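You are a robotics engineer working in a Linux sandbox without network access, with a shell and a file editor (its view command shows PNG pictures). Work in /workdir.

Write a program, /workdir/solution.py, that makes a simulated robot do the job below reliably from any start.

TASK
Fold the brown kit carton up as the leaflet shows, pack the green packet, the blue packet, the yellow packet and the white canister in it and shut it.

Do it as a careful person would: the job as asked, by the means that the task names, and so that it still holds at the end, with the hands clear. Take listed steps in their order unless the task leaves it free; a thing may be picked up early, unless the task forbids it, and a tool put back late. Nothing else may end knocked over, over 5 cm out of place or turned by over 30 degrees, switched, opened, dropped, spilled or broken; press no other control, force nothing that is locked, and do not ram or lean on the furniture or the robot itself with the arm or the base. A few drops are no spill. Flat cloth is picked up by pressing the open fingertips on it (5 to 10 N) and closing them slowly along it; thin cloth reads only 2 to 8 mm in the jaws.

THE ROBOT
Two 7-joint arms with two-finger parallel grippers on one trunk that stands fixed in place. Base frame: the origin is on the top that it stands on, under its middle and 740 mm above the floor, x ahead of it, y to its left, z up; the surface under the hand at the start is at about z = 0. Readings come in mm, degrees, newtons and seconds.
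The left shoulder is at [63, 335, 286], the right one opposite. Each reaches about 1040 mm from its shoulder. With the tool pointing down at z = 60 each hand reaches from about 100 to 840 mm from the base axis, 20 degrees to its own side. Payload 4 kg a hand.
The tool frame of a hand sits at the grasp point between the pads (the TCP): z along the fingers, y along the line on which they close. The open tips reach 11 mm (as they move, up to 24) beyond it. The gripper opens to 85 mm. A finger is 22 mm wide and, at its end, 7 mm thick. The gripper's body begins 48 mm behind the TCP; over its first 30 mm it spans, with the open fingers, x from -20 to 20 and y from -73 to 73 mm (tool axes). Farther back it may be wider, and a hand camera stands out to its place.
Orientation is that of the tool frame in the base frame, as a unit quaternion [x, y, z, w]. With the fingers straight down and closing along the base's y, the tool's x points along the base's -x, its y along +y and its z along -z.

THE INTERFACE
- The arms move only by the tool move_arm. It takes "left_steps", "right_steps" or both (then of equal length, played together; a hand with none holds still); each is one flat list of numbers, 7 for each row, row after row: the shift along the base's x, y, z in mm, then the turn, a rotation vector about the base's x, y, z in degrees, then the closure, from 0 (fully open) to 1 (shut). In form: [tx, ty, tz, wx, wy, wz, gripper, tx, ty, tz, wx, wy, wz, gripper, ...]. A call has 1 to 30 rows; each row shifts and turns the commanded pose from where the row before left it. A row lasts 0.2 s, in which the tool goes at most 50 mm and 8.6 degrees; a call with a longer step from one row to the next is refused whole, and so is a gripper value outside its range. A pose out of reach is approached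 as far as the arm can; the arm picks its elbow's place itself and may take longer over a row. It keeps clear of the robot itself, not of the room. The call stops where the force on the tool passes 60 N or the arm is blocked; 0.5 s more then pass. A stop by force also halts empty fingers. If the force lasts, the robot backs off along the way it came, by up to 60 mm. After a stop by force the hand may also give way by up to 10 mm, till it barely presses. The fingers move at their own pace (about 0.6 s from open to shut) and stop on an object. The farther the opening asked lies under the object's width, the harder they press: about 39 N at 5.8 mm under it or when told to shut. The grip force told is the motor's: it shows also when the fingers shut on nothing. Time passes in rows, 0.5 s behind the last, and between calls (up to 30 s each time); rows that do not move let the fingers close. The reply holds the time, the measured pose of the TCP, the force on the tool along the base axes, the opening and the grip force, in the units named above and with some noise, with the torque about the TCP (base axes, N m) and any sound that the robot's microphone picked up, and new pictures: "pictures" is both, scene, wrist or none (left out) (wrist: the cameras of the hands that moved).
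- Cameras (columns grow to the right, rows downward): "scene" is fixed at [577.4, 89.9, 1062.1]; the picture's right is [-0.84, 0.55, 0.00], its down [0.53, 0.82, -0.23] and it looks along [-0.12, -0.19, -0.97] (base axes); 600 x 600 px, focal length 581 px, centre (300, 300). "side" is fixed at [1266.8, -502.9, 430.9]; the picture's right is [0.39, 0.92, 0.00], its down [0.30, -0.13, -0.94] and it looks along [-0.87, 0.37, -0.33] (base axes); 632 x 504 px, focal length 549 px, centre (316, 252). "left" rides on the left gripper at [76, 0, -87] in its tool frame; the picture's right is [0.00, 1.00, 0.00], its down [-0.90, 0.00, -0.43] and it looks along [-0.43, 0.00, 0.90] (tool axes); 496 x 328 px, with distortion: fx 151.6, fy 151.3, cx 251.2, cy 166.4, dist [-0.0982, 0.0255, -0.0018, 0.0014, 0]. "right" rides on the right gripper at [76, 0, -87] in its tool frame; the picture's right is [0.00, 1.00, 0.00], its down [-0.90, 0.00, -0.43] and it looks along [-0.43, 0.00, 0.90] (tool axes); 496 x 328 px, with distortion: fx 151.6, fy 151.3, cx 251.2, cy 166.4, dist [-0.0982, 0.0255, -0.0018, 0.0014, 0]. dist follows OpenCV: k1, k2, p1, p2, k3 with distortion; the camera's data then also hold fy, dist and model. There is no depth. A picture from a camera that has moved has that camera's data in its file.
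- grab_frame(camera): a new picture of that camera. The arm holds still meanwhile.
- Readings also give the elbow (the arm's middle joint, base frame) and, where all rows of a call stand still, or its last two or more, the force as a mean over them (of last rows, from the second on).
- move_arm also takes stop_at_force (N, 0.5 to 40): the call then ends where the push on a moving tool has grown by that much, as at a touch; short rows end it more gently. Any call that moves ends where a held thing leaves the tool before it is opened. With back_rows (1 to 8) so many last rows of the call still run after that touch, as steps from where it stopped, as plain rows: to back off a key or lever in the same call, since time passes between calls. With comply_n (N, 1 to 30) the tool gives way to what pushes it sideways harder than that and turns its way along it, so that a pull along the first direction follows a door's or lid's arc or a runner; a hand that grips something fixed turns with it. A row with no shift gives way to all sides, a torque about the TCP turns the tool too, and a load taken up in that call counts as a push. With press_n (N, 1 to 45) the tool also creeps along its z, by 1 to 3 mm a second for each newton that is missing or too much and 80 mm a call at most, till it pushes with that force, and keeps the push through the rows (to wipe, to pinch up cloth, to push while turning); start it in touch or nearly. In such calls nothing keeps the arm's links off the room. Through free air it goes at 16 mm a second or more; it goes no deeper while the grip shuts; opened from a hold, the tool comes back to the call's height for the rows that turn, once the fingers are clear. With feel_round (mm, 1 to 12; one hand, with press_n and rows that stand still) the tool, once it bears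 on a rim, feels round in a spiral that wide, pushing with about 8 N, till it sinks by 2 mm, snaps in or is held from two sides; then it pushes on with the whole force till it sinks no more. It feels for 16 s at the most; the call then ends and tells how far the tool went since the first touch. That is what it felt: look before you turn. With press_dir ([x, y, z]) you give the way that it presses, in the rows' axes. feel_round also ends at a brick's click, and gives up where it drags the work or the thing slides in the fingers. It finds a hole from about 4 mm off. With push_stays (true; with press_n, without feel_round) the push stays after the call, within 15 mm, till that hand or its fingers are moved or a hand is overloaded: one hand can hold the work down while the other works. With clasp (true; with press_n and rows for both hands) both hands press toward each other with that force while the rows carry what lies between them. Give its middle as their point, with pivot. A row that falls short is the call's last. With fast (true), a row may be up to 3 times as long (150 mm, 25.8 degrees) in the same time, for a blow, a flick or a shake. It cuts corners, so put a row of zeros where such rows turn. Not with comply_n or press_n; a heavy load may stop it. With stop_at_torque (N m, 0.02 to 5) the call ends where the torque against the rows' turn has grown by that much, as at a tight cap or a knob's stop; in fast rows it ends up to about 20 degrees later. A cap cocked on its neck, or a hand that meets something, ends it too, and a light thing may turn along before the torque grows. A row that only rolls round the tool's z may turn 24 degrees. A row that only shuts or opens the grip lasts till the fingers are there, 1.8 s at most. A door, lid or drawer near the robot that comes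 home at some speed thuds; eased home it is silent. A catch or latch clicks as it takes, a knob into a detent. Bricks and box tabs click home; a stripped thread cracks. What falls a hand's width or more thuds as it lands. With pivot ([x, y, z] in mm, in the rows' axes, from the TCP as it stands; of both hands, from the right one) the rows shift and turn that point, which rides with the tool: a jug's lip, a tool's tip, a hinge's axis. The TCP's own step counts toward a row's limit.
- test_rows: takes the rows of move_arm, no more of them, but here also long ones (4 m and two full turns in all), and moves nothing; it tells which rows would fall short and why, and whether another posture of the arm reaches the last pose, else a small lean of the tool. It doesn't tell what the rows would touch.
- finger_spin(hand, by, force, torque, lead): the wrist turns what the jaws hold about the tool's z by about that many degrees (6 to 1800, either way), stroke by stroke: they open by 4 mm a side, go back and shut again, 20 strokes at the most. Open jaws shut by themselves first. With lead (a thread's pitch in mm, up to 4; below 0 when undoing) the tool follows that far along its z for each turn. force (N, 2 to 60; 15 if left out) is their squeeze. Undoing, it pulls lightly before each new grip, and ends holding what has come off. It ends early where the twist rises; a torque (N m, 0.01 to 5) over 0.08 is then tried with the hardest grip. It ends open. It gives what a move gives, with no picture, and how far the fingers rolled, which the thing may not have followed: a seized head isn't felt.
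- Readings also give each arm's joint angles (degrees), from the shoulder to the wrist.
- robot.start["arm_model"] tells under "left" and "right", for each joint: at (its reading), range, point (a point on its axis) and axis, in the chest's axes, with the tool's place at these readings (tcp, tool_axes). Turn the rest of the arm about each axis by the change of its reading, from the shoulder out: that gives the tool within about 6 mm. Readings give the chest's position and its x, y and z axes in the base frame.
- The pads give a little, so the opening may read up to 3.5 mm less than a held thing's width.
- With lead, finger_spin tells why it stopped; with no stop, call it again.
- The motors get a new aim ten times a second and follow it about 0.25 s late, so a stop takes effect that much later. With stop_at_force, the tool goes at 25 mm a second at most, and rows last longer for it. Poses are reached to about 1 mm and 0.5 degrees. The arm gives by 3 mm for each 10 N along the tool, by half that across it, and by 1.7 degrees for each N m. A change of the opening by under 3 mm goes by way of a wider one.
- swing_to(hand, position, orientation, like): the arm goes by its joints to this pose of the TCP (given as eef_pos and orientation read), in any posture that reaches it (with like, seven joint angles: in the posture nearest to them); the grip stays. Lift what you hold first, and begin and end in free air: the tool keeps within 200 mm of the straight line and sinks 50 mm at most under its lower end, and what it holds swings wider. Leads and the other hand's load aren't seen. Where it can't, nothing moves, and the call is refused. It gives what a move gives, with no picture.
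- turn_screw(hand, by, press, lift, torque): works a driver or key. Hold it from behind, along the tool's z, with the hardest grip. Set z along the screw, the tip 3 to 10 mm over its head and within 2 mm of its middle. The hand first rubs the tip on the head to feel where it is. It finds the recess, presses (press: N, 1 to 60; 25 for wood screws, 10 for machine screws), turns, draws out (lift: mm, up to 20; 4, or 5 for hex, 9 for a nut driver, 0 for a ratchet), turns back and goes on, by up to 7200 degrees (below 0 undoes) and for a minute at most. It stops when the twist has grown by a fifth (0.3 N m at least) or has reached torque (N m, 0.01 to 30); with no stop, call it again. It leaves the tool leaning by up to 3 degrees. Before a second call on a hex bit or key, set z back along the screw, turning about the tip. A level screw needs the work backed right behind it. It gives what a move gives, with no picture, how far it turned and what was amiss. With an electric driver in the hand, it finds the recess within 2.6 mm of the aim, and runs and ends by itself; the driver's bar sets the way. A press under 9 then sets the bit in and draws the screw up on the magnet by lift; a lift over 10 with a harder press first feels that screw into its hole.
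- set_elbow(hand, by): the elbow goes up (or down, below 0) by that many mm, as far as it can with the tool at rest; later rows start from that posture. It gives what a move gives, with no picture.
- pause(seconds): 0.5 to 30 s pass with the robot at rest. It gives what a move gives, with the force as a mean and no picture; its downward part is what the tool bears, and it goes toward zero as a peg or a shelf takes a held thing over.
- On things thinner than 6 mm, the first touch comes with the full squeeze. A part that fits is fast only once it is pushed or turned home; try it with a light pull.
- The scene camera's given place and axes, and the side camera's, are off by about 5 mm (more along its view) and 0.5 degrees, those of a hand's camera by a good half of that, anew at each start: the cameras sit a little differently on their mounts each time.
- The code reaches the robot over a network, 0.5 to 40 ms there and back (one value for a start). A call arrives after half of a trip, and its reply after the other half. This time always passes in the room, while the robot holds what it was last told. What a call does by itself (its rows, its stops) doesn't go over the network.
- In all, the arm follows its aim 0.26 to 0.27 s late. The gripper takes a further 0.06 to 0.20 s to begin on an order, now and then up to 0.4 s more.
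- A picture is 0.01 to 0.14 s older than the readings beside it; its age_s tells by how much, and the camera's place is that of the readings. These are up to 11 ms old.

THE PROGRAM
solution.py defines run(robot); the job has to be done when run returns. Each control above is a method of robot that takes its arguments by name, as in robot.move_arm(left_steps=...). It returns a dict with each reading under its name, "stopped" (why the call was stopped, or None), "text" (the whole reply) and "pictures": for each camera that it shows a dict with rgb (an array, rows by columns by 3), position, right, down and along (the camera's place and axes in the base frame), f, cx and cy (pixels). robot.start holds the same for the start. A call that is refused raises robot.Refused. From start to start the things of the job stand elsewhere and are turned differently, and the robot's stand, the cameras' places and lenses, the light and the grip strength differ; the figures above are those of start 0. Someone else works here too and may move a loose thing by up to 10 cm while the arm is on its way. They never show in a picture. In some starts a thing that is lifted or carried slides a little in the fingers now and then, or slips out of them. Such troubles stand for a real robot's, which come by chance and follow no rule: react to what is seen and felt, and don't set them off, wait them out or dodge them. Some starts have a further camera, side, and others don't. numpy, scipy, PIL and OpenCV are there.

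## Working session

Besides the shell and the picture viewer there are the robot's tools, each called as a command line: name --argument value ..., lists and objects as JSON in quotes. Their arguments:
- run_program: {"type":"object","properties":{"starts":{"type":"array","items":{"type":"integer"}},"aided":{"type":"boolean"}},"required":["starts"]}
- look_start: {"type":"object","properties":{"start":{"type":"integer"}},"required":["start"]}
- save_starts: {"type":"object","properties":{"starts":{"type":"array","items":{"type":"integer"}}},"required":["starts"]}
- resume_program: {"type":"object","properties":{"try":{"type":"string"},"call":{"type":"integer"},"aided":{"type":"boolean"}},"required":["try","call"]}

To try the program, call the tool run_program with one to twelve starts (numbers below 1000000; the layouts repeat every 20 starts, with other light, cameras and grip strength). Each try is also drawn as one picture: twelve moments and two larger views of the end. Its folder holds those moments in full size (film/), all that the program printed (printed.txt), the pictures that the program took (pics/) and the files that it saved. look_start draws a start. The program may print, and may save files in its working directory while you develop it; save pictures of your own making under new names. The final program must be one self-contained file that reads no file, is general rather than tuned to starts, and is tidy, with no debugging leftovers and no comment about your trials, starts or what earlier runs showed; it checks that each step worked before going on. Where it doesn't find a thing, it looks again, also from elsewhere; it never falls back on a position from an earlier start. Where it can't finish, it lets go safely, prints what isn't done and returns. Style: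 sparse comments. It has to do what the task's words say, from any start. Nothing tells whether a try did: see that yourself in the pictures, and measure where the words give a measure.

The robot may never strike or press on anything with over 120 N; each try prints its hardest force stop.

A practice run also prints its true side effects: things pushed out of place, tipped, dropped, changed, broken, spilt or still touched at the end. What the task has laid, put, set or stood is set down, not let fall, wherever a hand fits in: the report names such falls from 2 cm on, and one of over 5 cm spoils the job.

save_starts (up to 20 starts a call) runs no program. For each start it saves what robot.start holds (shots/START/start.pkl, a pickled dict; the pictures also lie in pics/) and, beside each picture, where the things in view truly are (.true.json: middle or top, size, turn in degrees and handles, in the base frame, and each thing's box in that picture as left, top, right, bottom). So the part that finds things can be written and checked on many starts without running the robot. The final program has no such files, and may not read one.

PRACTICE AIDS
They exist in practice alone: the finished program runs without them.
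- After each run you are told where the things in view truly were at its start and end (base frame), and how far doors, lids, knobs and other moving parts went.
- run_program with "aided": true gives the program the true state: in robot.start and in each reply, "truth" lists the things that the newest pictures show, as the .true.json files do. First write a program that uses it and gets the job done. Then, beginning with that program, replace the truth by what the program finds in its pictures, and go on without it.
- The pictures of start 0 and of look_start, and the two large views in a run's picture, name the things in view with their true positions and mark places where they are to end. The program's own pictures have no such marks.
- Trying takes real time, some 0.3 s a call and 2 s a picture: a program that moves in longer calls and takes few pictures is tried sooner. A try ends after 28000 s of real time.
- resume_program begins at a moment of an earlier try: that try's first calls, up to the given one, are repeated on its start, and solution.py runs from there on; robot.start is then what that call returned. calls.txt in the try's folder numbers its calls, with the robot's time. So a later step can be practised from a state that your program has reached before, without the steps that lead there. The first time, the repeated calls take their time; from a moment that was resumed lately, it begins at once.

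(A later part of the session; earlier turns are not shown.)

```bash
cd /workdir; cat src/p6_job.py
```

```text
# ---------------------------------------------------------------- the job

LOCKED = {"front": 90, "top": 90, "inner": 90, **{("side", s): 89 for s in SIGNS},
          **{("ear", 1, s): 90 for s in SIGNS}}
SHUT = {"back": 88, "lid": 91, "flap": 88, **{("wing", s): 89 for s in SIGNS}}
LIKELY_BENDS = {"top": (0.1, 35, 70), "inner": (0.1, 45, 85, 105)}
Grip = namedtuple("Grip", "axes width gap z cost")


def thing_corners(name, place):
    return apply(on_table(*place), at_height(thing_outline(name), 0))


def thing_radius(name):
    return norm(thing_outline(name)).max()


def slide_routes(start, goal):
    """Ways to slide the carton from one place to another, each as a list of places."""
    spin = wrap(goal[2] - start[2])
    spins = [spin, spin - 360 * np.sign(spin)] if abs(spin) > 120 else [spin]
    for spin, pivot in itertools.product(spins, (-110, 68, -250) if abs(spin) > 5 else (0,)):
        a, b = (apply(on_table(*place), pivot * X) for place in (start, goal))
        shares = np.linspace(0, 1, 3 + int(max(norm(b - a) / 45, abs(spin) / 10)))
        yield [vec(*(a + t * (b - a) - pivot * turn(Z, start[2] + t * spin) @ X)[:2], start[2] + t * spin) for t in shares]


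class Job:
    def __init__(self, robot):
        self.planner = Planner(robot.start)
        self.hands = Hands(robot, self.planner)
        self.eyes = Eyes(self.hands)
        self.carton = self.table = self.stage = None
        self.things, self.packed, self.loose = {}, [], set()
        self.parked, self.unsure, self.set, self.tried = set(), [], {}, {}

    def steps(self):
        return [
            ("finding the things", self.survey),
            *[("folding the sides", self.fold, ("side", s), 10, 79) for s in SIGNS],
            *[("folding the ears", self.fold_ear, ("ear", end, s)) for end in SIGNS for s in SIGNS],
            ("raising the front wall", self.roll_front),
            ("locking the front wall", self.lock_front),
            *[("creasing the wings", self.fold, ("wing", s), 5, 76) for s in SIGNS],
            ("creasing the flap", self.fold, "flap", 0, 30),
            ("loosening the back wall", self.loosen_back),
            ("raising the back wall", self.raise_back),
            *[(f"packing the {name}", self.pack, name) for name in THINGS],
            ("shutting the lid", self.shut),
        ]

    def attempt(self, action, *arguments):
        for tries_left in (3, 2, 1, 0):
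            try:
                return action(*arguments)
            except Setback as setback:
                print(f"Setback: {setback}")
                self.withdraw()
                if not tries_left:
                    raise GiveUp(str(setback)) from setback

    def let_go(self):
        for hand in HANDS:
            try:
                self.withdraw(hand)
            except Setback as setback:
                print(f"The {hand} hand stays where it is: {setback}")

    # ------------------------------------------------------------ getting about

    def obstacles(self):
        """Balls on the parts of the carton that stand higher than its walls."""
        points = [np.zeros((1, 3))]
        for slab in self.carton.slabs().values() if self.carton else ():
            points += [slab[1], (slab[1] + np.roll(slab[1], 1, 0)) / 2, slab[1].mean(0, keepdims=True)]
        points = np.vstack(points)
        points = np.vstack([points[:1], points[points[:, 2] > 60]])
        return np.column_stack([points, np.full(len(points), 6)])

    def placed(self, target):
        return Aim(self.carton.frame @ target.T, target.gap)

    def do(self, hand, path, **how):
        return self.hands.move({hand: [self.placed(target) for target in path]}, **how)

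    def go(self, hand, q, target=None):
        self.parked.discard(hand)
        self.hands.travel(hand, q, self.obstacles(), target)

    def one_hand(self, paths, cost=0):
        obstacles = {hand: np.vstack([self.obstacles(), self.hands.balls(other(hand))]) for hand in HANDS}
        return self.planner.one_hand(np.stack(paths), obstacles, cost)

    def rise(self, hand, z=HOVER):
        """Let go of any card and lift the fingertips straight up."""
        target = self.hands.aims[hand]
        if self.hands.width(hand) > target.gap + 1.5:
            target = Aim(target.T, min(85, self.hands.width(hand) + 16))
            self.hands.set_gap(hand, target.gap)
        below = z + TIP - target.T[2, 3]
        if below > 15:
            self.hands.move({hand: [raised(target, below)]}, settle=0)

    def park(self, hand):
        arm = self.planner.arms[hand]
        postures = [arm.poised(arm.side * bearing, 330, 375) for bearing in (40, 70, 100, 15)]
        hidden = np.arange(4.0)
        if self.carton and "scene" in self.eyes.cameras:
            eye = vec(*self.hands.robot.start["pictures"]["scene"]["position"])
            spots = [self.carton.corners()[::3]] + [thing_corners(*thing) for thing in self.things.values()]
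            sight = eye + np.linspace(0.3, 1, 20)[:, None, None] * (np.vstack(spots) - eye)
            hidden += [(ball_gaps(sight, 0, arm.balls(q), RADII).min(0) < 15).sum() for q in postures]
        self.go(hand, postures[hidden.argmin()])
        self.parked.add(hand)

    def withdraw(self, *order):
        """Park these hands, or both; a hand that the other is in the way of goes second."""
        order = [hand for hand in order or sorted(HANDS, key=lambda h: -self.hands.pose(h)[2, 3])
                 if hand not in self.parked]
        for hand in order + order[:1]:
            try:
                if hand not in self.parked:
                    self.rise(hand)
                    self.park(hand)
            except Setback:
                if len(order) == 1 or hand != order[0] or order[1] in self.parked:
                    raise

    # ------------------------------------------------------------ looking

    def look_from(self, posture_of):
        """Views from each hand's camera in the given postures; the hands are parked again afterwards."""
        views = []
        for hand in HANDS:
            for q in posture_of(hand):
                self.go(hand, q)
                views += self.eyes.look([hand])
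            self.withdraw(hand)
        return views

    def postures_over(self, hand, spot, sides, z):
        """For each side on which the camera is to be, the posture that gets the hand nearest over a spot."""
        offsets = vec(*itertools.product(range(-150, 151, 50), range(-200, 201, 50)))
        obstacles = np.vstack([self.obstacles(), self.hands.balls(other(hand))])
        for side in sides:
            paths = np.stack([[pose(upright(side), vec(*spot[:2] + d, z) - 30 * side)] for d in offsets])
            score, q, _ = self.planner.rate(hand, paths, obstacles)
            best = (np.minimum(score, 20) - 0.05 * norm(offsets)).argmax()
            if score[best] > 5:
                yield q[best, 0]

    def look_over(self, spot, z):
        return self.look_from(lambda hand: itertools.islice(self.postures_over(hand, spot, (X, Y, -Y), z), 1))

    def survey(self):
        self.planner.leaflet, self.planner.floor, self.carton = None, 275, None
        for hand in HANDS:
            self.rise(hand, 335)
        self.withdraw()
        views = self.eyes.look()
        arms = self.planner.arms
        for posts in (((95, 330), (-5, 380)), ((60, 500), (-30, 480)), ((130, 330), (15, 540))):
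            views += self.look_from(lambda h: [arms[h].poised(arms[h].side * bearing, r, 380) for bearing, r in posts])
            carton = find_carton(views, Carton((0, 0, 0)))
            leaflet = carton and find_leaflet(views, carton)
            if leaflet is not None:
                break
        if carton is None:
            raise Setback("the carton is not to be seen")
        self.carton, self.planner.leaflet = carton, leaflet
        self.planner.floor = 55
        centre, across = apply(carton.frame, -60 * X), carton.frame[:3, 1]
        views += self.look_from(lambda hand: self.postures_over(hand, centre, (across, -across), 190))
        for view in views:
            view.sort_out(leaflet)
        self.carton, agreement = fit_carton(views, carton, calibrate=True, reaches=(12, 6, 3, 2))
        if agreement < 0.7:
            raise Setback("the pictures of the blank disagree")
        self.note_things(views)
        standing = [apply(self.carton.frame, at_height(rectangle(-270, 150, -85, 85), 0))[:, :2]]
        standing += [foot + rectangle(-30, 30, -30, 30) for foot in self.planner.feet]
        standing += [thing_corners(*thing)[:, :2] for thing in self.things.values()]
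        if leaflet is not None:
            standing.append(apply(leaflet, at_height(rectangle(-180, 180, -90, -20), 0))[:, :2])
        self.table = Table(np.vstack(standing))

    def note_things(self, views, names=THINGS):
        found = find_things(views, self.carton, [name for name in names if name not in self.packed])
        self.things.update({name: (name, place) for name, place in found.items()})
        return found

    def look(self, cameras=None, more=()):
        """Bring the carton's model up to date. Bends that are unsure are searched over their whole range."""
        views = self.eyes.look(cameras) + list(more)

        def fit(model):
            return fit_carton(views, model, [name for name, bend in model.bends.items() if bend and name not in self.set])

        def match(model):
            fits = [fit(model)]
            if self.unsure:
                ranges = [LIKELY_BENDS.get(name, np.arange(0.1, 110, 8)) for name in self.unsure]
                models = [fits[0][0].bent(dict(zip(self.unsure, bends))) for bends in itertools.product(*ranges)]
                fits.append(fit(models[choose(views, models)]))
            return fits[0] if fits[0][1] > fits[-1][1] + 0.04 else fits[-1]

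        carton, agreement = match(self.carton)
        if agreement < 0.72:
            elsewhere = find_carton(views, self.carton)
            if elsewhere:
                carton, agreement = max((carton, agreement), match(elsewhere), key=lambda entry: entry[1])
        if agreement < 0.55:
            raise Setback("the carton is not as expected")
        self.carton, self.unsure = carton, []
        return views

    def look_close(self, cameras=None):
        """Look with the hands at work; it is a setback if the carton has been moved meanwhile."""
        place = self.carton.place
        self.look(cameras)
        if norm(self.carton.place[:2] - place[:2]) > 25 or abs(wrap(self.carton.place[2] - place[2])) > 10:
            raise Setback("the carton has moved")

    def look_round(self):
        self.withdraw()
        self.note_things(self.look())

    def search_for(self, name):
        """Look for a thing from over its last known place, and then from all round the carton."""
        spots = [self.things[name][1]] if name in self.things else []
        spots += [apply(self.carton.frame, vec(x, y, 0)) for x, y in ((0, 0), (0, 280), (0, -280), (-300, 0), (280, 0))]
        for spot in spots:
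            if name in self.note_things(self.look_over(spot, 300)):
                return
        raise GiveUp(f"the {name} is not to be seen")

    # ------------------------------------------------------------ making room

    def table_under(self, points):
        """Feel for the table wherever it is not yet known to be."""
        while True:
            doubt = self.table.doubt(points)
            if not 0 < doubt.max() < np.inf:
                return doubt.max() == 0
            spot = points[doubt.argmax(), :2]
            paths = [[aim(vec(*spot, z), upright(side)) for z in (HOVER, 12, -6)] for side in (X, -X, Y, -Y)]
            way = self.one_hand([poses(path) for path in paths])
            there = False
            if way.score > 0:
                hover, near, below = paths[way.index]
                self.go(way.hand, way.q[0], hover)
                there = self.hands.move({way.hand: [raised(near, 20)]}) or self.hands.move({way.hand: [below]}, touch=4)
                self.withdraw()
            self.table.learn(spot, there)

    def footprints(self, places):
        """Convex outlines of the carton at these places: one for the tray, one for the lid."""
        corners = self.carton.moved((0, 0, 0)).corners()
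        parts = [at_height(hull(corners[side]), 0) for side in (corners[:, 0] > -128, corners[:, 0] < -70)]
        return [[apply(on_table(*place), part)[:, :2] for part in parts] for place in places]

    def clearances(self, parts):
        """The gap from each part of a footprint to the robot's three feet and to the leaflet."""
        gaps = [outside(part, self.planner.feet) - 50 for part in parts]
        if self.planner.leaflet is None:
            return np.concatenate(gaps + [[999, 999]])
        stand = apply(self.planner.leaflet, at_height(STAND, 0))[:, :2]
        return np.concatenate(gaps + [[min(outside(p, stand).min(), outside(stand, p).min()) - 15 for p in parts]])

    def keep_out(self, stage, route):
        """A function that tells how far points are from the carton's way and from where fingers will come down."""
        prints = self.footprints(route)
        zones = [hull(np.vstack([a[i], b[i]])) for a, b in zip(prints, prints[1:] + prints[-1:]) for i in range(2)]
        fingers = apply(on_table(*route[-1]), at_height(stage.fingers, 0))[:, :2]
        margin = 12 if len(route) > 1 else 2

        def distance(points):
            card = np.min([outside(zone, points) for zone in zones], 0) - margin
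            return np.minimum(card, norm(points[..., None, :2] - fingers).min(-1) - 16 - margin)
        return distance

    def in_the_way(self, distance):
        return [name for name, thing in self.things.items() if distance(thing_corners(*thing)).min() < 0]

    def way_to(self, place):
        """A route to a place that meets nothing fixed, with the hand and the grip that can take the carton along."""
        tools = wall_grips() if self.set else [Press((0, 0), u, 0, 1) for u in (X, -X, Y, -Y)]
        for route in slide_routes(self.carton.place, place):
            gaps = vec(*map(self.clearances, self.footprints(route)))
            if (gaps >= np.minimum(gaps[0] - 3, 10)).all():
                frames = [on_table(*p) for p in route]
                way = self.one_hand([[frames[0] @ t.keys[0].T] + [f @ t.keys[1].T for f in frames] +
                                     [frames[-1] @ t.keys[0].T] for t in tools], np.linspace(0, 4, len(tools)))
                if way.score > 0:
                    return route, way, tools[way.index]
        return None

    def best_station(self, stage, steps, ratings):
        """Where the carton should lie for these steps, and how to get it there."""
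        here = self.carton.place
        yaws = np.arange(-180, 180, 15) if self.set else [here[2]]
        places = [here] + [vec(x, y, yaw) for x in range(200, 600, 35) for y in range(-300, 301, 40) for yaw in yaws]
        support = np.stack([apply(on_table(*place), at_height(stage.support, 0)) for place in places])
< truncated lines 306-418 >
...ct((-11, 0, 11), (-gap / 2 - 7, -gap / 2, gap / 2, gap / 2 + 7), (0, -45)))
                room = min([outside(shape, vec(*place[:2], 0) + fingers @ axes.T).min() for shape in shapes], default=50)
                if room > (5 if gap > width + 12 else 1):
                    yield Grip(axes, width, gap, 6 + 8 * abs(sin(tilt)), cost + max(0, 8 - room) + abs(tilt) / 3)
                    break

    def carry_line(self, start, goal):
        """Points from one spot to another: round the raised lid, high over the walls and low elsewhere."""
        stops = [start[:2], goal[:2]]
        local = apply(np.linalg.inv(self.carton.frame), at_height(stops, 0))
        if self.carton.bends["back"] > 4 and local[0, 0] < -30 < local[1, 0] + 45 and abs(local[0, :2]).max() > 92:
            side = np.copysign(1, local[0, 1])
            corners = vec((local[0, 0], side * max(abs(local[0, 1]), 200), 0), (20, side * 170, 0))
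            stops[1:1] = apply(self.carton.frame, corners)[:, :2]
        way = np.r_[0, np.cumsum(norm(np.diff(stops, axis=0)) + 1)]
        line = np.column_stack([np.interp(np.linspace(0, way[-1], 11), way, column) for column in np.transpose(stops)])
        near = np.min([outside(shape, line) for shape in self.standing_card()] + [np.full(11, np.inf)], 0) < 45 + way[-1] / 10
        return np.column_stack([line, np.where(near, 68, 34)])

    def plan_carry(self, name, start, targets, packing, least=3):
        """The hand, the grip and the path that take a thing from a place to one of the targets."""
        options = []
        lines = [self.carry_line(start, target) for target in targets]
        for grip, (target, line) in itertools.product(self.grips(name, start, packing), zip(targets, lines)):
            heading = atan(grip.axes[1, 0], grip.axes[0, 0]) if packing else start[2]
            swings = wrap(target[2] - heading + vec(0, 180))
            for swing in swings[np.abs(swings) < 140]:
                aloft = [aim(point, turn(Z, t * swing) @ grip.axes) for t, point in zip(np.linspace(0, 1, len(line)), line)]
                hover, down, land = (raised(aloft[i], z - line[i, 2]) for i, z in ((0, 120), (0, grip.z), (-1, grip.z)))
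                options.append((grip, [hover, down, *aloft, land], target, grip.cost + abs(swing) / 45))
        if options:
            way = self.one_hand([poses(option[1]) for option in options], vec(*[option[3] for option in options]))
            if way.score + options[way.index][3] > least:
                return way, *options[way.index][:3]
        return None

    def carry(self, name, targets, packing):
        """Pick a thing up and set it down at one of the targets; gives the hand that did it."""
        hand = None
        for _ in range(4):
            plan = self.plan_carry(name, self.things[name][1], targets, packing, -3)
            if plan is None:
                raise Setback(f"the {name} cannot be gripped where it lies")
            way, grip, (hover, down, *aloft, land), target = plan
            if way.hand == hand and norm(vec(*difference(self.hands.aims[hand].T, hover.T))).max() < 12:
                break
            if hand and way.hand != hand:
                self.withdraw()
            hand = way.hand
            self.go(hand, way.q[0], Aim(hover.T, grip.gap))
            if name not in self.note_things(self.look()):
                self.withdraw()
                self.search_for(name)
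                hand = None
        else:
            raise Setback(f"the {name} does not lie still")
        self.hands.move({hand: [Aim(hover.T, grip.gap), Aim(raised(down, 26).T, grip.gap)]})
        if self.hands.move({hand: [Aim(down.T, grip.gap)]}, touch=5):
            raise Setback(f"a finger came down on something beside the {name}")
        self.hands.set_gap(hand, 0)
        if abs(self.hands.width(hand) + 1.5 - grip.width) > 3.5:
            raise Setback(f"the jaws did not get the {name} alone")
        self.loose.add(name)
        try:
            self.hands.move({hand: aloft[:1] * 2 + aloft + aloft[-1:]}, step=35)
            if self.hands.width(hand) < grip.width - 8:
                raise Setback(f"the {name} slipped out")
            self.hands.move({hand: [raised(land, 28)]})
        finally:
            if self.hands.width(hand) > 8:
                T = self.hands.aims[hand].T
                self.hands.move({hand: [raised(Aim(T, 0), land.T[2, 3] - 4 - T[2, 3])]}, touch=3)
                self.hands.set_gap(hand, self.hands.width(hand) + 11)
        self.loose.remove(name)
        self.things[name] = name, target
        self.rise(hand)
        return hand

    def is_inside(self, name, place):
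        x, y, _ = np.abs(apply(np.linalg.inv(self.carton.frame), thing_corners(name, place))).max(0)
        return x < 70 and y < 84

    def pack(self, name):
        if name in self.packed:
            return
        self.withdraw()
        if name not in self.note_things(self.look()):
            self.search_for(name)
        place = self.things[name][1]
        slots = [vec(*apply(self.carton.frame, vec(*THINGS[name].slot, 0))[:2], self.carton.place[2])]
        direct = self.plan_carry(name, place, slots, True)
        if not self.is_inside(name, place) or direct and name in self.loose:
            around = self.keep_out(LID_STAGE, [self.carton.place])
            if not direct and not self.set_aside(name, lambda points: around(points) - 30, slots):
                raise Setback(f"the {name} cannot be gripped where it lies")
            hand = self.carry(name, slots, True)
            found = self.note_things(self.look([hand, "scene"]), [name])
            self.withdraw()
            if name not in found:
                self.search_for(name)
            if not self.is_inside(*self.things[name]):
                raise Setback(f"the {name} is not in the carton")
        self.packed.append(name)
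        del self.things[name]

    # ------------------------------------------------------------ folding

    def press(self, hand, tool, depth=17):
        self.do(hand, [tool.at(z) for z in (14, 8, *np.linspace(CARD, CARD - depth, 7))])
        if self.hands.force(hand)[2] < 0.8 * depth:
            raise Setback("the fingers find no support under the card")

    def grip_wall(self, hand, tool):
        self.do(hand, [tool.at(68, 62, 40), tool.at(68, 28, 40)], step=20)
        self.hands.set_gap(hand, 0)
        if not 6 < self.hands.width(hand) < 13:
            raise Setback("the jaws did not get the front wall")

    def approach(self, name):
        """Make room for a step and bring the holding hand over its spot."""
        stage = TRAY_STAGE if name in TRAY_STEPS else LID_STAGE
        self.withdraw()
        if self.unsure:
            self.look_round()
        if stage is not self.stage or stage.steps[name].plan(self.planner, self.carton)[0].score < 2:
            self.settle(stage)
            self.stage = stage
        self.clear(stage, [self.carton.place])
        step = stage.steps[name]
        hold, work = step.plan(self.planner, self.carton, self.tried.setdefault(name, []))
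        if work.score < 0:
            raise Setback("the hands cannot reach the carton")
        self.tried[name].append((hold.hand, hold.index, work.index))
        self.go(hold.hand, hold.q[0], self.placed(step.holds[hold.index].keys[0]))
        self.look_close([hold.hand, "scene"])
        return hold.hand, step.holds[hold.index], work, step.works[work.index]

    def engage(self, name):
        """Hold the carton with one hand and bring the other over its work."""
        holder, hold, work, tool = self.approach(name)
        if isinstance(hold, Press):
            self.press(holder, hold)
        elif isinstance(hold, Tuck):
            self.do(holder, [hold.corner.at(69, z, 0) for z in (66, 60, 57, 54, 51, 48, 45)])
        else:
            self.grip_wall(holder, hold)
        self.go(work.hand, work.q[0], self.placed(tool.keys[0]))
        self.look_close()
        return holder, hold, work.hand, tool

    def loosen(self, hand, tool, force, rise, shrink=0):
        """Bend a flat panel for the first time: press on its edge and let friction carry it up."""
        r = tool.length

        def push():
            return self.hands.force(hand) @ self.carton.frame[:3, :3] @ tool.out

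        self.do(hand, [tool.at(r + 10, 40)], settle=0)
        for _ in range(3):
            bite = force / 1.6 - 2
            self.do(hand, [tool.at(r + d, z) for d, z in ((10, 12), (10, 3), (9, -1), (6, -1), (0, -1), (-bite, -1))])
            for _ in range(4):
                if abs(push() - force) < 1.8:
                    break
                bite += np.clip((force - push()) / 1.6, -6, 6)
                self.do(hand, [tool.at(r - bite, -1)])
            self.do(hand, [tool.at(np.sqrt(r * r - z * z) - bite - shrink * (z / rise) ** 2, z)
                           for z in np.linspace(0, rise, 7)[1:]])
            carried = push() > 3
            self.do(hand, [tool.at(r + 8, rise)])
            if carried:
                self.carton = self.carton.bent({tool.name: 3})
                self.look_close([hand, other(hand), "scene"])
                return
        raise Setback("the fingers slide off the card's edge")

    def check_bend(self, name, expected, least):
        self.carton, unsure = self.carton.bent({name: expected}), self.unsure
        self.look_round()
        if self.carton.bends[name] < least:
            self.unsure = unsure
            self.look(more=self.look_over(self.carton.slabs()[PANELS[name].parent].mean((0, 1)), 260))
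        if self.carton.bends[name] < least:
            raise Setback(f"the crease keeps only {self.carton.bends[name]:.0f} degrees")

    def fold(self, name, dwell, least):
        holder, _, hand, tool = self.engage(name)
        if self.carton.bends[name] < 10:
            self.loosen(hand, tool, 15, 0.46 * tool.length)
        self.unsure = [name]
        self.do(hand, tool.path)
        if dwell:
            self.hands.pause(dwell)
        self.do(hand, tool.leave, step=15)
        self.withdraw(hand, holder)
        self.check_bend(name, least + 6, least)

    def fold_ear(self, name):
        holder, _, hand, tool = self.engage(name)
        self.unsure = [name]
        self.do(hand, tool.path)
        self.hands.pause(3)
        self.do(hand, tool.leave)
        self.withdraw(hand, holder)
        self.check_bend(name, 88, 68)

    def roll_front(self):
        _, _, hand, tool = self.engage("front")
        if self.carton.bends["front"] < 10:
            self.loosen(hand, tool, 11, 50, 3)
        self.carton, self.unsure = self.carton.bent({"front": 52, "top": 30, "inner": 2}), ["front"]
        self.do(hand, tool.path + tool.push)
        self.hands.pause(3)
        self.do(hand, tool.leave, step=15)
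        self.check_bend("front", 52, 30)

    def lock_front(self):
        holder, _, hand, tool = self.engage("inner")
        self.unsure = ["front", "top", "inner"]
        self.do(hand, tool.over[:1])
        self.do(hand, tool.over[1:], step=8)
        try:
            self.do(hand, tool.down, step=4)
            self.withdraw(holder)
            self.hands.heard = ""
            for gap in (6.5, 5.5, 6.5):
                self.do(hand, tool.deep, step=4)
                self.do(hand, tool.pinch[:1], settle=4)
                self.do(hand, tool.pinch[1:], step=3, settle=3)
                self.hands.set_gap(hand, gap)
                self.do(hand, [tool.at(68, 0, gap)], step=2, settle=4)
                self.do(hand, [tool.at(68, 12, gap)], step=6)
                if "click" in self.hands.heard:
                    break
        finally:
            self.hands.set_gap(hand, 70)
        self.do(hand, [tool.at(68, HOVER, 70)])
        if "click" not in self.hands.heard:
            raise Setback("the tabs did not click home")
        self.carton, self.unsure, self.set = self.carton.bent(LOCKED), [], LOCKED
        self.look_round()

    def loosen_back(self):
        holder, _, hand, tool = self.engage("pinch")
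        self.unsure = ["back"]
        self.do(hand, [tool.at(0, 55, 60), tool.at(0, 55), tool.at(0, 55), tool.at(0, 25)])
        self.do(hand, [tool.at(0, 0)], settle=4)
        self.do(hand, [tool.at(angle, 0) for angle in range(5, 46, 5)])
        self.do(hand, [tool.at(45, 55)], settle=3)
        self.do(hand, [tool.at(45, 55, 55)])
        self.carton = self.carton.bent({"back": 10})
        self.withdraw(hand, holder)
        self.check_bend("back", 10, 4)

    def raise_back(self):
        holder, _, hand, tool = self.engage("back")
        self.carton, self.unsure = self.carton.bent({"back": 35}), ["back", "lid"]
        self.do(hand, tool.rise(self.carton.bends["lid"]))
        self.hands.pause(5)
        self.do(hand, [tool.at(60, 200, 25), tool.at(200, 200, 25)], step=25)
        self.withdraw(hand, holder)
        self.check_bend("back", 35, 18)

    def tuck(self, front, rear, path):
        """Lead the flap along a path, making up for how far both hands give; tell if it went in freely."""
        ahead, offset = self.carton.frame[:3, 0], 0
        for target in path:
            self.do(front, [Aim(shift(offset * X) @ target.T, target.gap)], step=6)
            offset = np.clip((self.hands.lag(rear) - self.hands.lag(front)) @ ahead, -16, 2)
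            if self.hands.force(front)[2] > 16:
                return False
        return True

    def shut(self):
        front, jaws, rear, lid = self.engage("lid")
        bends, self.unsure = self.carton.bends, ["back", "lid"]
        self.do(rear, lid.rise(bends["lid"]))
        self.do(rear, lid.push(bends["back"], bends["lid"]), step=12)
        if norm(self.hands.force(rear)) > 10:
            raise Setback("the wings do not go in")
        self.do(front, jaws.over)
        back = Lid(lid.flip, jaws.y)
        self.do(rear, [raised(lid.push(bends["back"], bends["lid"])[-1], 18), lid.at(5, 100, 25), back.at(14, 60, 20), back.at(12, 35, 7),
                       back.at(3, 35, 7)], step=20)
        if not any(self.tuck(front, rear, jaws.steer(bend)) for bend in (101, 106, 112)):
            raise Setback("the flap does not go in")
        self.do(front, jaws.home, step=4)
        self.hands.pause(10)
        self.do(front, [jaws.at(42, 60, jaws.GAP), jaws.at(42, HOVER, jaws.GAP)], step=15)
        self.do(rear, [back.at(15, 35, 7), back.at(15, HOVER, 7)])
        self.carton = self.carton.bent(SHUT)
        self.withdraw()
        self.check_bend("lid", 91, 84)


def run(robot):
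    job = Job(robot)
    steps = job.steps()
    for done, (_, action, *arguments) in enumerate(steps):
        try:
            job.attempt(action, *arguments)
        except (GiveUp, Setback) as reason:
            job.let_go()
            print(f"Gave up because {reason}. Not done: {', '.join(dict.fromkeys(step[0] for step in steps[done:]))}.")
            return
    print("The carton is folded, packed and shut.")
```

```bash
cd /workdir; sed -n 300,422p src/p6_job.py
```

```text
    def best_station(self, stage, steps, ratings):
        """Where the carton should lie for these steps, and how to get it there."""
        here = self.carton.place
        yaws = np.arange(-180, 180, 15) if self.set else [here[2]]
        places = [here] + [vec(x, y, yaw) for x in range(200, 600, 35) for y in range(-300, 301, 40) for yaw in yaws]
        support = np.stack([apply(on_table(*place), at_height(stage.support, 0)) for place in places])
        doubts = self.table.doubt(support.reshape(-1, 3)).reshape(len(places), -1).max(1)
        moves = vec(*places) - here
        costs = 0.03 * doubts + 0.01 * norm(moves[:, :2]) + 0.01 * np.abs(wrap(moves[:, 2])) + 2 * moves.any(1)
        best = 3 - costs[np.isfinite(costs)].max(), None, None
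        for i in np.argsort(costs):
            place, score = places[i], 20
            if score - costs[i] <= best[0]:
                break
            if self.clearances(self.footprints([place])[0])[stage.clear].min() < 20:
                continue
            for name in list(steps):
                key = name, *place
                if key not in ratings:
                    ratings[key] = stage.steps[name].plan(self.planner, self.carton.moved(place))[0].score
                score = min(score, ratings[key])
                if score < 3 or score - costs[i] <= best[0]:
                    steps.insert(0, steps.pop(steps.index(name)))
                    break
            else:
                passage = self.way_to(place) if i else ([here], None, None)
                if passage:
                    value = score - costs[i] - len(self.in_the_way(self.keep_out(stage, passage[0])))
                    best = max(best, (value, place, passage), key=lambda entry: entry[0])
        if best[1] is None:
            raise GiveUp("there is no place where both hands can work on the carton")
        return best[1], best[2]

    def settle(self, stage):
        """Slide the carton to where the hands can do this stage."""
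        ratings = {}
        for _ in range(3):
            while True:
                place, (route, _, _) = self.best_station(stage, list(stage.steps), ratings)
                if self.table_under(apply(on_table(*place), at_height(stage.support, 0))):
                    break
            self.clear(stage, route)
            if len(route) > 1:
                self.slide(place)
                self.look_round()
            if norm(self.carton.place[:2] - place[:2]) < 22 and abs(wrap(self.carton.place[2] - place[2])) < 7:
                return

    def slide(self, place):
        passage = self.way_to(place)
        if passage is None:
            raise Setback("the carton cannot be slid there")
        route, way, tool = passage
        self.go(way.hand, way.q[0], self.placed(tool.keys[0]))
        self.look_close()
        if isinstance(tool, Press):
            self.press(way.hand, tool, 6)
        else:
            self.grip_wall(way.hand, tool)
        hold = np.linalg.inv(on_table(*route[0])) @ self.hands.aims[way.hand].T
        self.hands.move({way.hand: [Aim(on_table(*p) @ hold, 0) for p in route]}, step=25)
        self.carton = self.carton.moved(route[-1])

    def clear(self, stage, route):
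        """Take the things that lie in the carton's or the fingers' way to a free spot."""
        distance = self.keep_out(stage, route)
        for _ in range(8):
            names = self.in_the_way(distance)
            if not names:
                return
            if not self.set_aside(names[0], distance):
                if not self.set:
                    raise Setback(f"there is no free spot for the {names[0]}")
                self.pack(names[0])
        raise Setback("things keep lying in the way")

    def set_aside(self, name, distance, onward=None):
        """Move a thing to the nearest free spot, from which it can be carried onward; tell if there was one."""
        start = self.things[name][1]
        spots = vec(*itertools.product(range(0, 800, 25), range(-750, 751, 25)))
        room = distance(spots) - thing_radius(name) - 12
        for spot in [place for n, place in self.things.values() if n != name]:
            room = np.minimum(room, norm(spots - spot[:2]) - 85)
        room = np.minimum(room, norm(spots[:, None] - self.planner.feet).min(1) - 190)
        if self.planner.leaflet is not None:
            room = np.minimum(room, leaflet_distance(self.planner.leaflet, at_height(spots, 60)) - 110)
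        cost = np.where(room > 0, norm(spots - start[:2]) - 2 * np.minimum(room, 25), np.inf)
        pads = spots[:, None] + rectangle(-30, 30, -30, 30)
        for _ in range(30):
            doubt = self.table.doubt(pads.reshape(-1, 2)).reshape(-1, 4).max(1)
            total = cost + 2 * doubt + 60 * (doubt > 0)
            i = total.argmin()
            if np.isinf(total[i]):
                break
            targets = [vec(*spots[i], start[2] + spin) for spin in (0, 45, -45, 90)]
            targets = [target for target in targets if not onward or self.plan_carry(name, target, onward, True, 8)]
            if targets and self.plan_carry(name, start, targets, False) and self.table_under(pads[i]):
                self.carry(name, targets, False)
                self.look_round()
                return True
            cost[norm(spots - spots[i]) < 55] = np.inf
        return False

    # ------------------------------------------------------------ carrying things

    def standing_card(self):
        return [hull(slab.reshape(-1, 3)) for slab in self.carton.slabs().values() if slab[..., 2].max() > 9]

    def grips(self, name, place, packing):
        """Ways to take hold of a thing. To go into the carton, it is held upright and across its width."""
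        thing = THINGS[name]
        kinds = [(spin, thing.width, 0) for spin in ((0, 180) if thing.length > thing.width else range(0, 360, 30))]
        if thing.length > thing.width and not packing:
            kinds += [(spin, thing.length, 8) for spin in (90, 270)]
        shapes = self.standing_card() + [hull(thing_corners(*t)) for n, t in self.things.items() if n != name]
        for (spin, width, cost), tilt in itertools.product(kinds, (0,) if packing else (0, 18, -18, 33, -33)):
            axes = upright(turn(Z, place[2] + spin) @ X) @ turn(Y, tilt)
            for gap in (width + 24, width + 12):
                fingers = vec(*itertools.product((-11, 0, 11), (-gap / 2 - 7, -gap / 2, gap / 2, gap / 2 + 7), (0, -45)))
                room = min([outside(shape, vec(*place[:2], 0) + fingers @ axes.T).min() for shape in shapes], default=50)
                if room > (5 if gap > width + 12 else 1):
                    yield Grip(axes, width, gap, 6 + 8 * abs(sin(tilt)), cost + max(0, 8 - room) + abs(tilt) / 3)
                    break
```

```bash
cd /workdir; cat src/p4_paths.py
```

```text
# ---------------------------------------------------------------- how the hands meet the carton

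Aim = namedtuple("Aim", "T gap")
HOVER = 110


def finger_reach(gap):
    return np.sqrt(57.5 ** 2 - (0.502 * gap - 5.7) ** 2) - 33


def aim(point, axes, gap=0.0, ahead=0.0):
    """The tool pose that puts the middle of the fingertips, or a spot ahead of it, at a point."""
    return Aim(pose(axes, point - axes @ vec(ahead, 0, finger_reach(gap))), gap)


def lean(toward, deg):
    return turn(np.cross(Z, toward), deg)


def poses(aims):
    return np.stack([a.T for a in aims])


class Press:
    """Shut fingertips that hold the card down, leaning away from the other hand."""

    def __init__(self, spot, toward, tilt, flip):
        self.spot, self.flip = spot, flip
        self.axes = lean(toward, tilt) @ upright(flip * toward)
        self.keys = [self.at(HOVER), self.at(0)]

    def at(self, z):
        return aim(vec(*self.spot, z), self.axes, ahead=11 * self.flip)


def presses(spot, away):
    return [Press(spot, turn(Z, skew) @ away, tilt, flip)
            for skew, tilt in ((0, 22), (35, 22), (-35, 22), (0, 10)) for flip in SIGNS]


class Edge:
    """Shut fingertips that work a panel with their narrow face, placed from its crease."""

    def __init__(self, name, length, flip, tilt=20, aside=0):
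        self.name, self.length, self.flip, self.tilt = name, length, flip, tilt
        self.out = PANELS[name].out
        self.crease = PANELS[name].crease * (1, 1, 0) + aside * Y

    def at(self, out, z, tilt=0):
        axes = lean(self.out, tilt) @ upright(self.flip * self.out)
        return aim(self.crease + out * self.out + z * Z, axes, ahead=-11 * self.flip)

    def ramp(self, bite, radius):
        """Get under the edge of a loosened panel and lift it to 60 degrees, sliding in to the radius."""
        r = self.length
        path = [self.at(r + 10, 12), self.at(r + 10, 3), self.at(r + 6, -0.5), self.at(r, -0.5)]
        path += [self.at(r - bite, -0.5)] * 2
        for a in np.arange(0, 61, 3 if r > 80 else 5)[1:]:
            tilt = min(self.tilt, 0.8 * np.degrees(np.arcsin(min(1, r * sin(a) / 22))))
            d = np.interp(a, (25, 60), (r - bite, radius))
            path.append(self.at(d * cos(a), d * sin(a) - 0.5, tilt))
        return path

    def behind(self, radius, angle, tilt, height=CREASE_Z):
        """Against the outer face of a panel that stands at this angle on a crease at this height."""
        return self.at(radius * cos(angle) + 1.5 * sin(angle), height + radius * sin(angle) - 1.5 * cos(angle), tilt)


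class Fold(Edge):
    """Bends one short panel past the angle that it is to keep."""

    def __init__(self, name, length, flip, peak, tilt=20):
        super().__init__(name, length, flip, tilt)
        radius = length - (14 if length > 45 else 10)
        self.push = [self.behind(radius, a, tilt * np.clip((160 - a) / 60, 0, 1)) for a in np.linspace(70, peak, 9)]
        self.path = self.ramp(6, radius) + self.push
        self.leave = [self.at(-5, 35), self.at(10, 60, tilt / 2), self.at(15, HOVER, tilt)]
        self.keys = [self.at(length + 10, HOVER), self.path[3], self.push[0], self.push[-1], self.leave[-1]]


class Roll(Edge):
    """Raises the front wall with all that hangs on it, and pushes the inner wall over."""

    def __init__(self, flip):
        super().__init__("front", 103.5, flip, 25)
        self.path = self.ramp(8, 85) + [self.at(85 * cos(a), CREASE_Z + 85 * sin(a), 25) for a in range(65, 96, 5)]
        self.push = [self.at(-3 - 35 * sin(b) + 1.5 * cos(b), 50.8 + 35 * cos(b) + 1.5 * sin(b),
                             25 * min(1, (130 - b) / 60)) for b in range(15, 76, 15)]
        self.leave = [self.at(-30, 70, 25), self.at(0, 100, 25), self.at(45, HOVER + 10, 25)]
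        self.keys = [self.at(113, HOVER), self.path[3], self.path[18], self.path[-1], self.push[-1], self.leave[-1]]


class Lid(Edge):
    """Raises back wall and lid from below, pushes the lid over and then backs the wall."""

    def __init__(self, flip, aside=0):
        super().__init__("back", 223, flip, 25, aside)
        rise = self.rise(0)
        self.keys = [self.at(245, 190, 25), rise[0], rise[10], rise[-1], self.push(0, 0)[-1],
                     self.at(0, 35, 7), self.at(20, HOVER, 7)]

    def on_lid(self, back, lid, radius):
        """Against the lid's outer face, this far from its crease."""
        T, gap = self.behind(radius, back + lid, 25, CREASE_Z + WALL * sin(back))
        return Aim(shift(WALL * cos(back) * self.out) @ T, gap)

    def rise(self, lid):
        """Lift until the lid stands upright. Sliding inward too early would jam the card and buckle it."""
        path = [self.at(245, 10, 25)] * 2
        for angle in (3, *range(10, 91, 5)):
            back = max(0, angle - lid)
            path.append(self.on_lid(back, angle - back, np.interp(angle, (40, 85), (149, 119))))
        return path

    def push(self, back, lid):
        """Push the upright lid over. If its crease is soft already, push close to it, or the wall stays behind."""
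        if lid < 12:
            return [self.on_lid(90, bend, np.interp(bend, (10, 60), (112, 72))) for bend in (*range(10, 61, 10), 65)]
        start = vec(back, lid) + max(0, 95 - back - lid) / 2
        return [self.on_lid(*start, 110)] + [self.on_lid(*bends, 38) for bends in np.linspace(start, (90, 66), 7)]


class EarJaws:
    """Open jaws: one finger swings an ear inward, and both then squeeze it against its side wall."""

    def __init__(self, end, side, flip):
        axes, gap = upright(flip * X), 48

        def swing(a, z=13.5):
            along, inward = vec(end * cos(a), -side * sin(a), 0), vec(-end * sin(a), -side * cos(a), 0)
            corner = vec(end * 68.3, side * 92.5, z) + (44 if a > 0 else 38) * along - 1.5 * inward
            return aim(corner + vec(end * 11, side * (gap / 2 + 7 * np.clip((100 - a) / 20, 0, 1)), 0), axes, gap)

        def pinch(width, z=12):
            return aim(vec(end * 41, side * (93 - width / 2), z), axes, width)

        self.path = [swing(-40, 80)] + [swing(-40)] * 2 + [swing(a) for a in np.linspace(-20, 130, 16)]
        self.path += [pinch(38)] * 2 + [pinch(23)] * 3
        self.leave = [pinch(38)] * 3 + [pinch(38, HOVER)]
        self.keys = [swing(-40, HOVER), swing(-40), swing(90), pinch(23), self.leave[-1]]


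class WallJaws:
    """Jaws astride the front wall, closing along the carton's x."""

    def __init__(self, flip, y=0, aside=0):
        self.y, self.axes = y, lean(Y, aside) @ upright(flip * Y)
        self.sink = 11 * abs(sin(aside))
        self.keys = [self.at(68, HOVER, 40), self.at(68, 28, 40)]

    def at(self, x, z, gap, tilt=0):
        return aim(vec(x, self.y, z + self.sink), lean(X, tilt) @ self.axes, gap)


class Lock(WallJaws):
    """Pinches the inner wall against the front wall and drags it down until its tabs click into their slots."""

    def __init__(self, flip):
        super().__init__(flip)
        self.over = [self.inner(x, z, 55, 20) for x, z in ((145, 74), (72, 73), (39, 59.5))]
        self.down = [self.inner(38, 53.5, 55, 20), self.inner(37.5, 49, 40, 20), self.inner(37.5, 41, 40, 20),
                     self.squeeze(34, 10, 30)]
        self.deep = [self.squeeze(36, 0, 18), self.squeeze(34, -5, 12), self.squeeze(28, -10, 12)]
        self.pinch = [Aim(self.squeeze(width, tilt, z).T, 0)
                      for width, tilt, z in ((17.5, -15, 12), (15, -10, 13), (12, -5, 14), (9.5, 0, 16))]
        self.keys = [self.inner(145, HOVER + 20, 55, 20), self.over[0], self.down[0], self.down[-1], self.pinch[0]]

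    def inner(self, x, z, gap, tilt):
        return self.at(x + gap / 2 * cos(tilt), z - gap / 2 * sin(tilt), gap, tilt)

    def squeeze(self, gap, tilt, z):
        outer = 73.5 + 0.5 * max(0, -(min(50, z + 35) - z) * sin(tilt) / cos(tilt))
        return self.inner(outer - gap * cos(tilt), z, gap, tilt)


class Tuck(WallJaws):
    """Holds a corner of the front wall, then steers the flap in with one finger and the lid with the other."""

    LID_CREASE, LID, GAP = vec(-75.5, 50.5), 133.4, 70

    def __init__(self, side, flip, aside):
        super().__init__(flip, side * 45, side * aside)
        self.corner = WallJaws(flip, side * 80, side * 28)
        self.over = [self.corner.at(69, 66, 0), self.corner.at(100, 66, 0), self.corner.at(100, 130, 0),
                     *[self.at(41, 125, self.GAP)] * 3, self.at(41, 105, self.GAP), self.at(40, 92, self.GAP)]
        self.home = [self.at(x, z, self.GAP) for x, z in ((29, 56), (40, 55), (40, 51), (40, 47.5))]
        self.keys = [self.corner.at(69, HOVER + 20, 0), self.corner.at(69, 50, 0),
                     self.over[3], self.over[-1], self.astride(18, 101, 33), self.home[-1]]

    def astride(self, slope, bend, reach):
        """One fingertip on the lid at this slope, the other this far along the flap at this bend."""
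        def unit(deg):
            return vec(cos(deg), sin(deg))

        tip = self.LID_CREASE + self.LID * unit(slope) + reach * unit(slope - bend) + 1.5 * unit(slope - bend + 90)
        below = (self.LID_CREASE - tip) @ unit(slope + 90)
        tilt = np.degrees(np.arcsin(below / self.GAP)) - slope
        return self.at(*(tip - self.GAP / 2 * unit(-tilt)), self.GAP, tilt)

    def steer(self, bend):
        keys = (24, 72, 29), (23, 86, 32), (21.5, bend - 4, 33), (21, bend, 33), (17, bend, 31), (13, bend - 2, 24)
        return [self.astride(*key) for key in keys] + [self.at(25.5, 59.5, self.GAP, 4)]


class WingJaws:
    """Jaws that pinch an upright wing and so turn lid and back wall about the back wall's crease."""

    def __init__(self, side, flip):
        self.side, self.axes = side, lean(-X, 25) @ upright(-flip * X)
        self.keys = [self.at(0, 55, HOVER), self.at(0, 55), self.at(45, 0), self.at(45, 55, 55), self.at(45, 55, 55)]

    def at(self, angle, gap, lift=0):
        T, _ = aim(vec(-198, self.side * (88.5 + 11.5 * gap / 55), 12 + lift), self.axes, gap)
        return Aim(about(PANELS["back"].crease, Y, angle) @ T, gap)


class Step:
    """The ways in which one hand may hold the carton while the other works on it."""

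    def __init__(self, holds, works, together=None):
        self.holds, self.works = holds, works
        self.keys = [np.stack([poses(way.keys) for way in ways]) for ways in (holds, works)]
        self.together = np.transpose(together or [(1, key) for key in range(len(works[0].keys))])
        order = np.add.outer(np.linspace(0, 3, len(holds)), np.linspace(0, 3, len(works)))
        self.costs = {hand: order for hand in HANDS}

    def plan(self, planner, carton, failed=()):
        """Ways that are like one that has failed are rated lower."""
        costs = {hand: cost.copy() for hand, cost in self.costs.items()}
        for holder, i, j in failed:
            costs[holder][i] += 3
            costs[holder][:, j] += 3
        return planner.two_hands(*[carton.frame @ keys for keys in self.keys], self.together, costs)


class Packing:
    """One hand reaches every thing's place in the carton."""

    keys = np.stack([poses([aim(vec(*thing.slot, z), upright(flip * X)) for thing in THINGS.values() for z in (9, 70)])
                     for flip in SIGNS])

    def plan(self, planner, carton):
        return [planner.one_hand(carton.frame @ self.keys, dict.fromkeys(HANDS), -4)]


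def wall_grips():
    return [WallJaws(flip, 0, aside) for aside in (0, 20, -20) for flip in SIGNS]


TRAY_STEPS = {
    "front": Step(presses((-25, 0), -X), [Roll(flip) for flip in SIGNS]),
    "inner": Step(presses((-25, 0), -X), [Lock(flip) for flip in SIGNS],
                  [(1, 0), (1, 1), (1, 2), (1, 3), (0, 3)]),
    **{("side", s): Step(presses((0, -s * 40), -s * Y), [Fold(("side", s), WALL, flip, 149) for flip in SIGNS])
       for s in SIGNS},
    **{("ear", end, s): Step(presses((0, -s * 40), -s * Y), [EarJaws(end, s, flip) for flip in SIGNS])
       for s in SIGNS for end in SIGNS},
}
LID_STEPS = {
    "lid": Step([Tuck(s, flip, aside) for aside in (20, 0) for s in SIGNS for flip in SIGNS],
                [Lid(flip, s * 18) for s in SIGNS for flip in SIGNS],
                [(1, 0), (1, 1), (1, 2), (1, 3), (1, 4), (0, 4), (2, 4), (3, 4), (3, 6), (4, 5), (5, 5)]),
    "flap": Step(presses((-185, 0), X), [Fold("flap", 40, flip, 95) for flip in SIGNS]),
    **{("wing", s): Step(presses((-203, -s * 42), -s * Y),
                         [Fold(("wing", s), 39.5, flip, 152, tilt) for tilt in (20, 12) for flip in SIGNS])
       for s in SIGNS},
    "pinch": Step(wall_grips(), [WingJaws(s, flip) for flip in SIGNS for s in SIGNS]),
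    "back": Step(wall_grips(), [Lid(flip) for flip in SIGNS]),
    "packing": Packing(),
}

# A stage has its steps, the spots that need the table under them, the spots where fingers come down beside
# the card, and which of the gaps in Job.clearances must be open.
Stage = namedtuple("Stage", "steps support fingers clear")
TRAY_STAGE = Stage(TRAY_STEPS, rectangle(-60, 60, -80, 80),
                   vec((198, 0), *[(x, s * y) for s in SIGNS for x, y in ((0, 162), (108, 174), (-108, 174))]),
                   [0, 1, 2, 6])
LID_STAGE = Stage(LID_STEPS, rectangle(-235, 60, -80, 80),
                  vec((-316, 0), (-328, 0), (-203, 148), (-203, -148), (95, 0)), slice(None))
```

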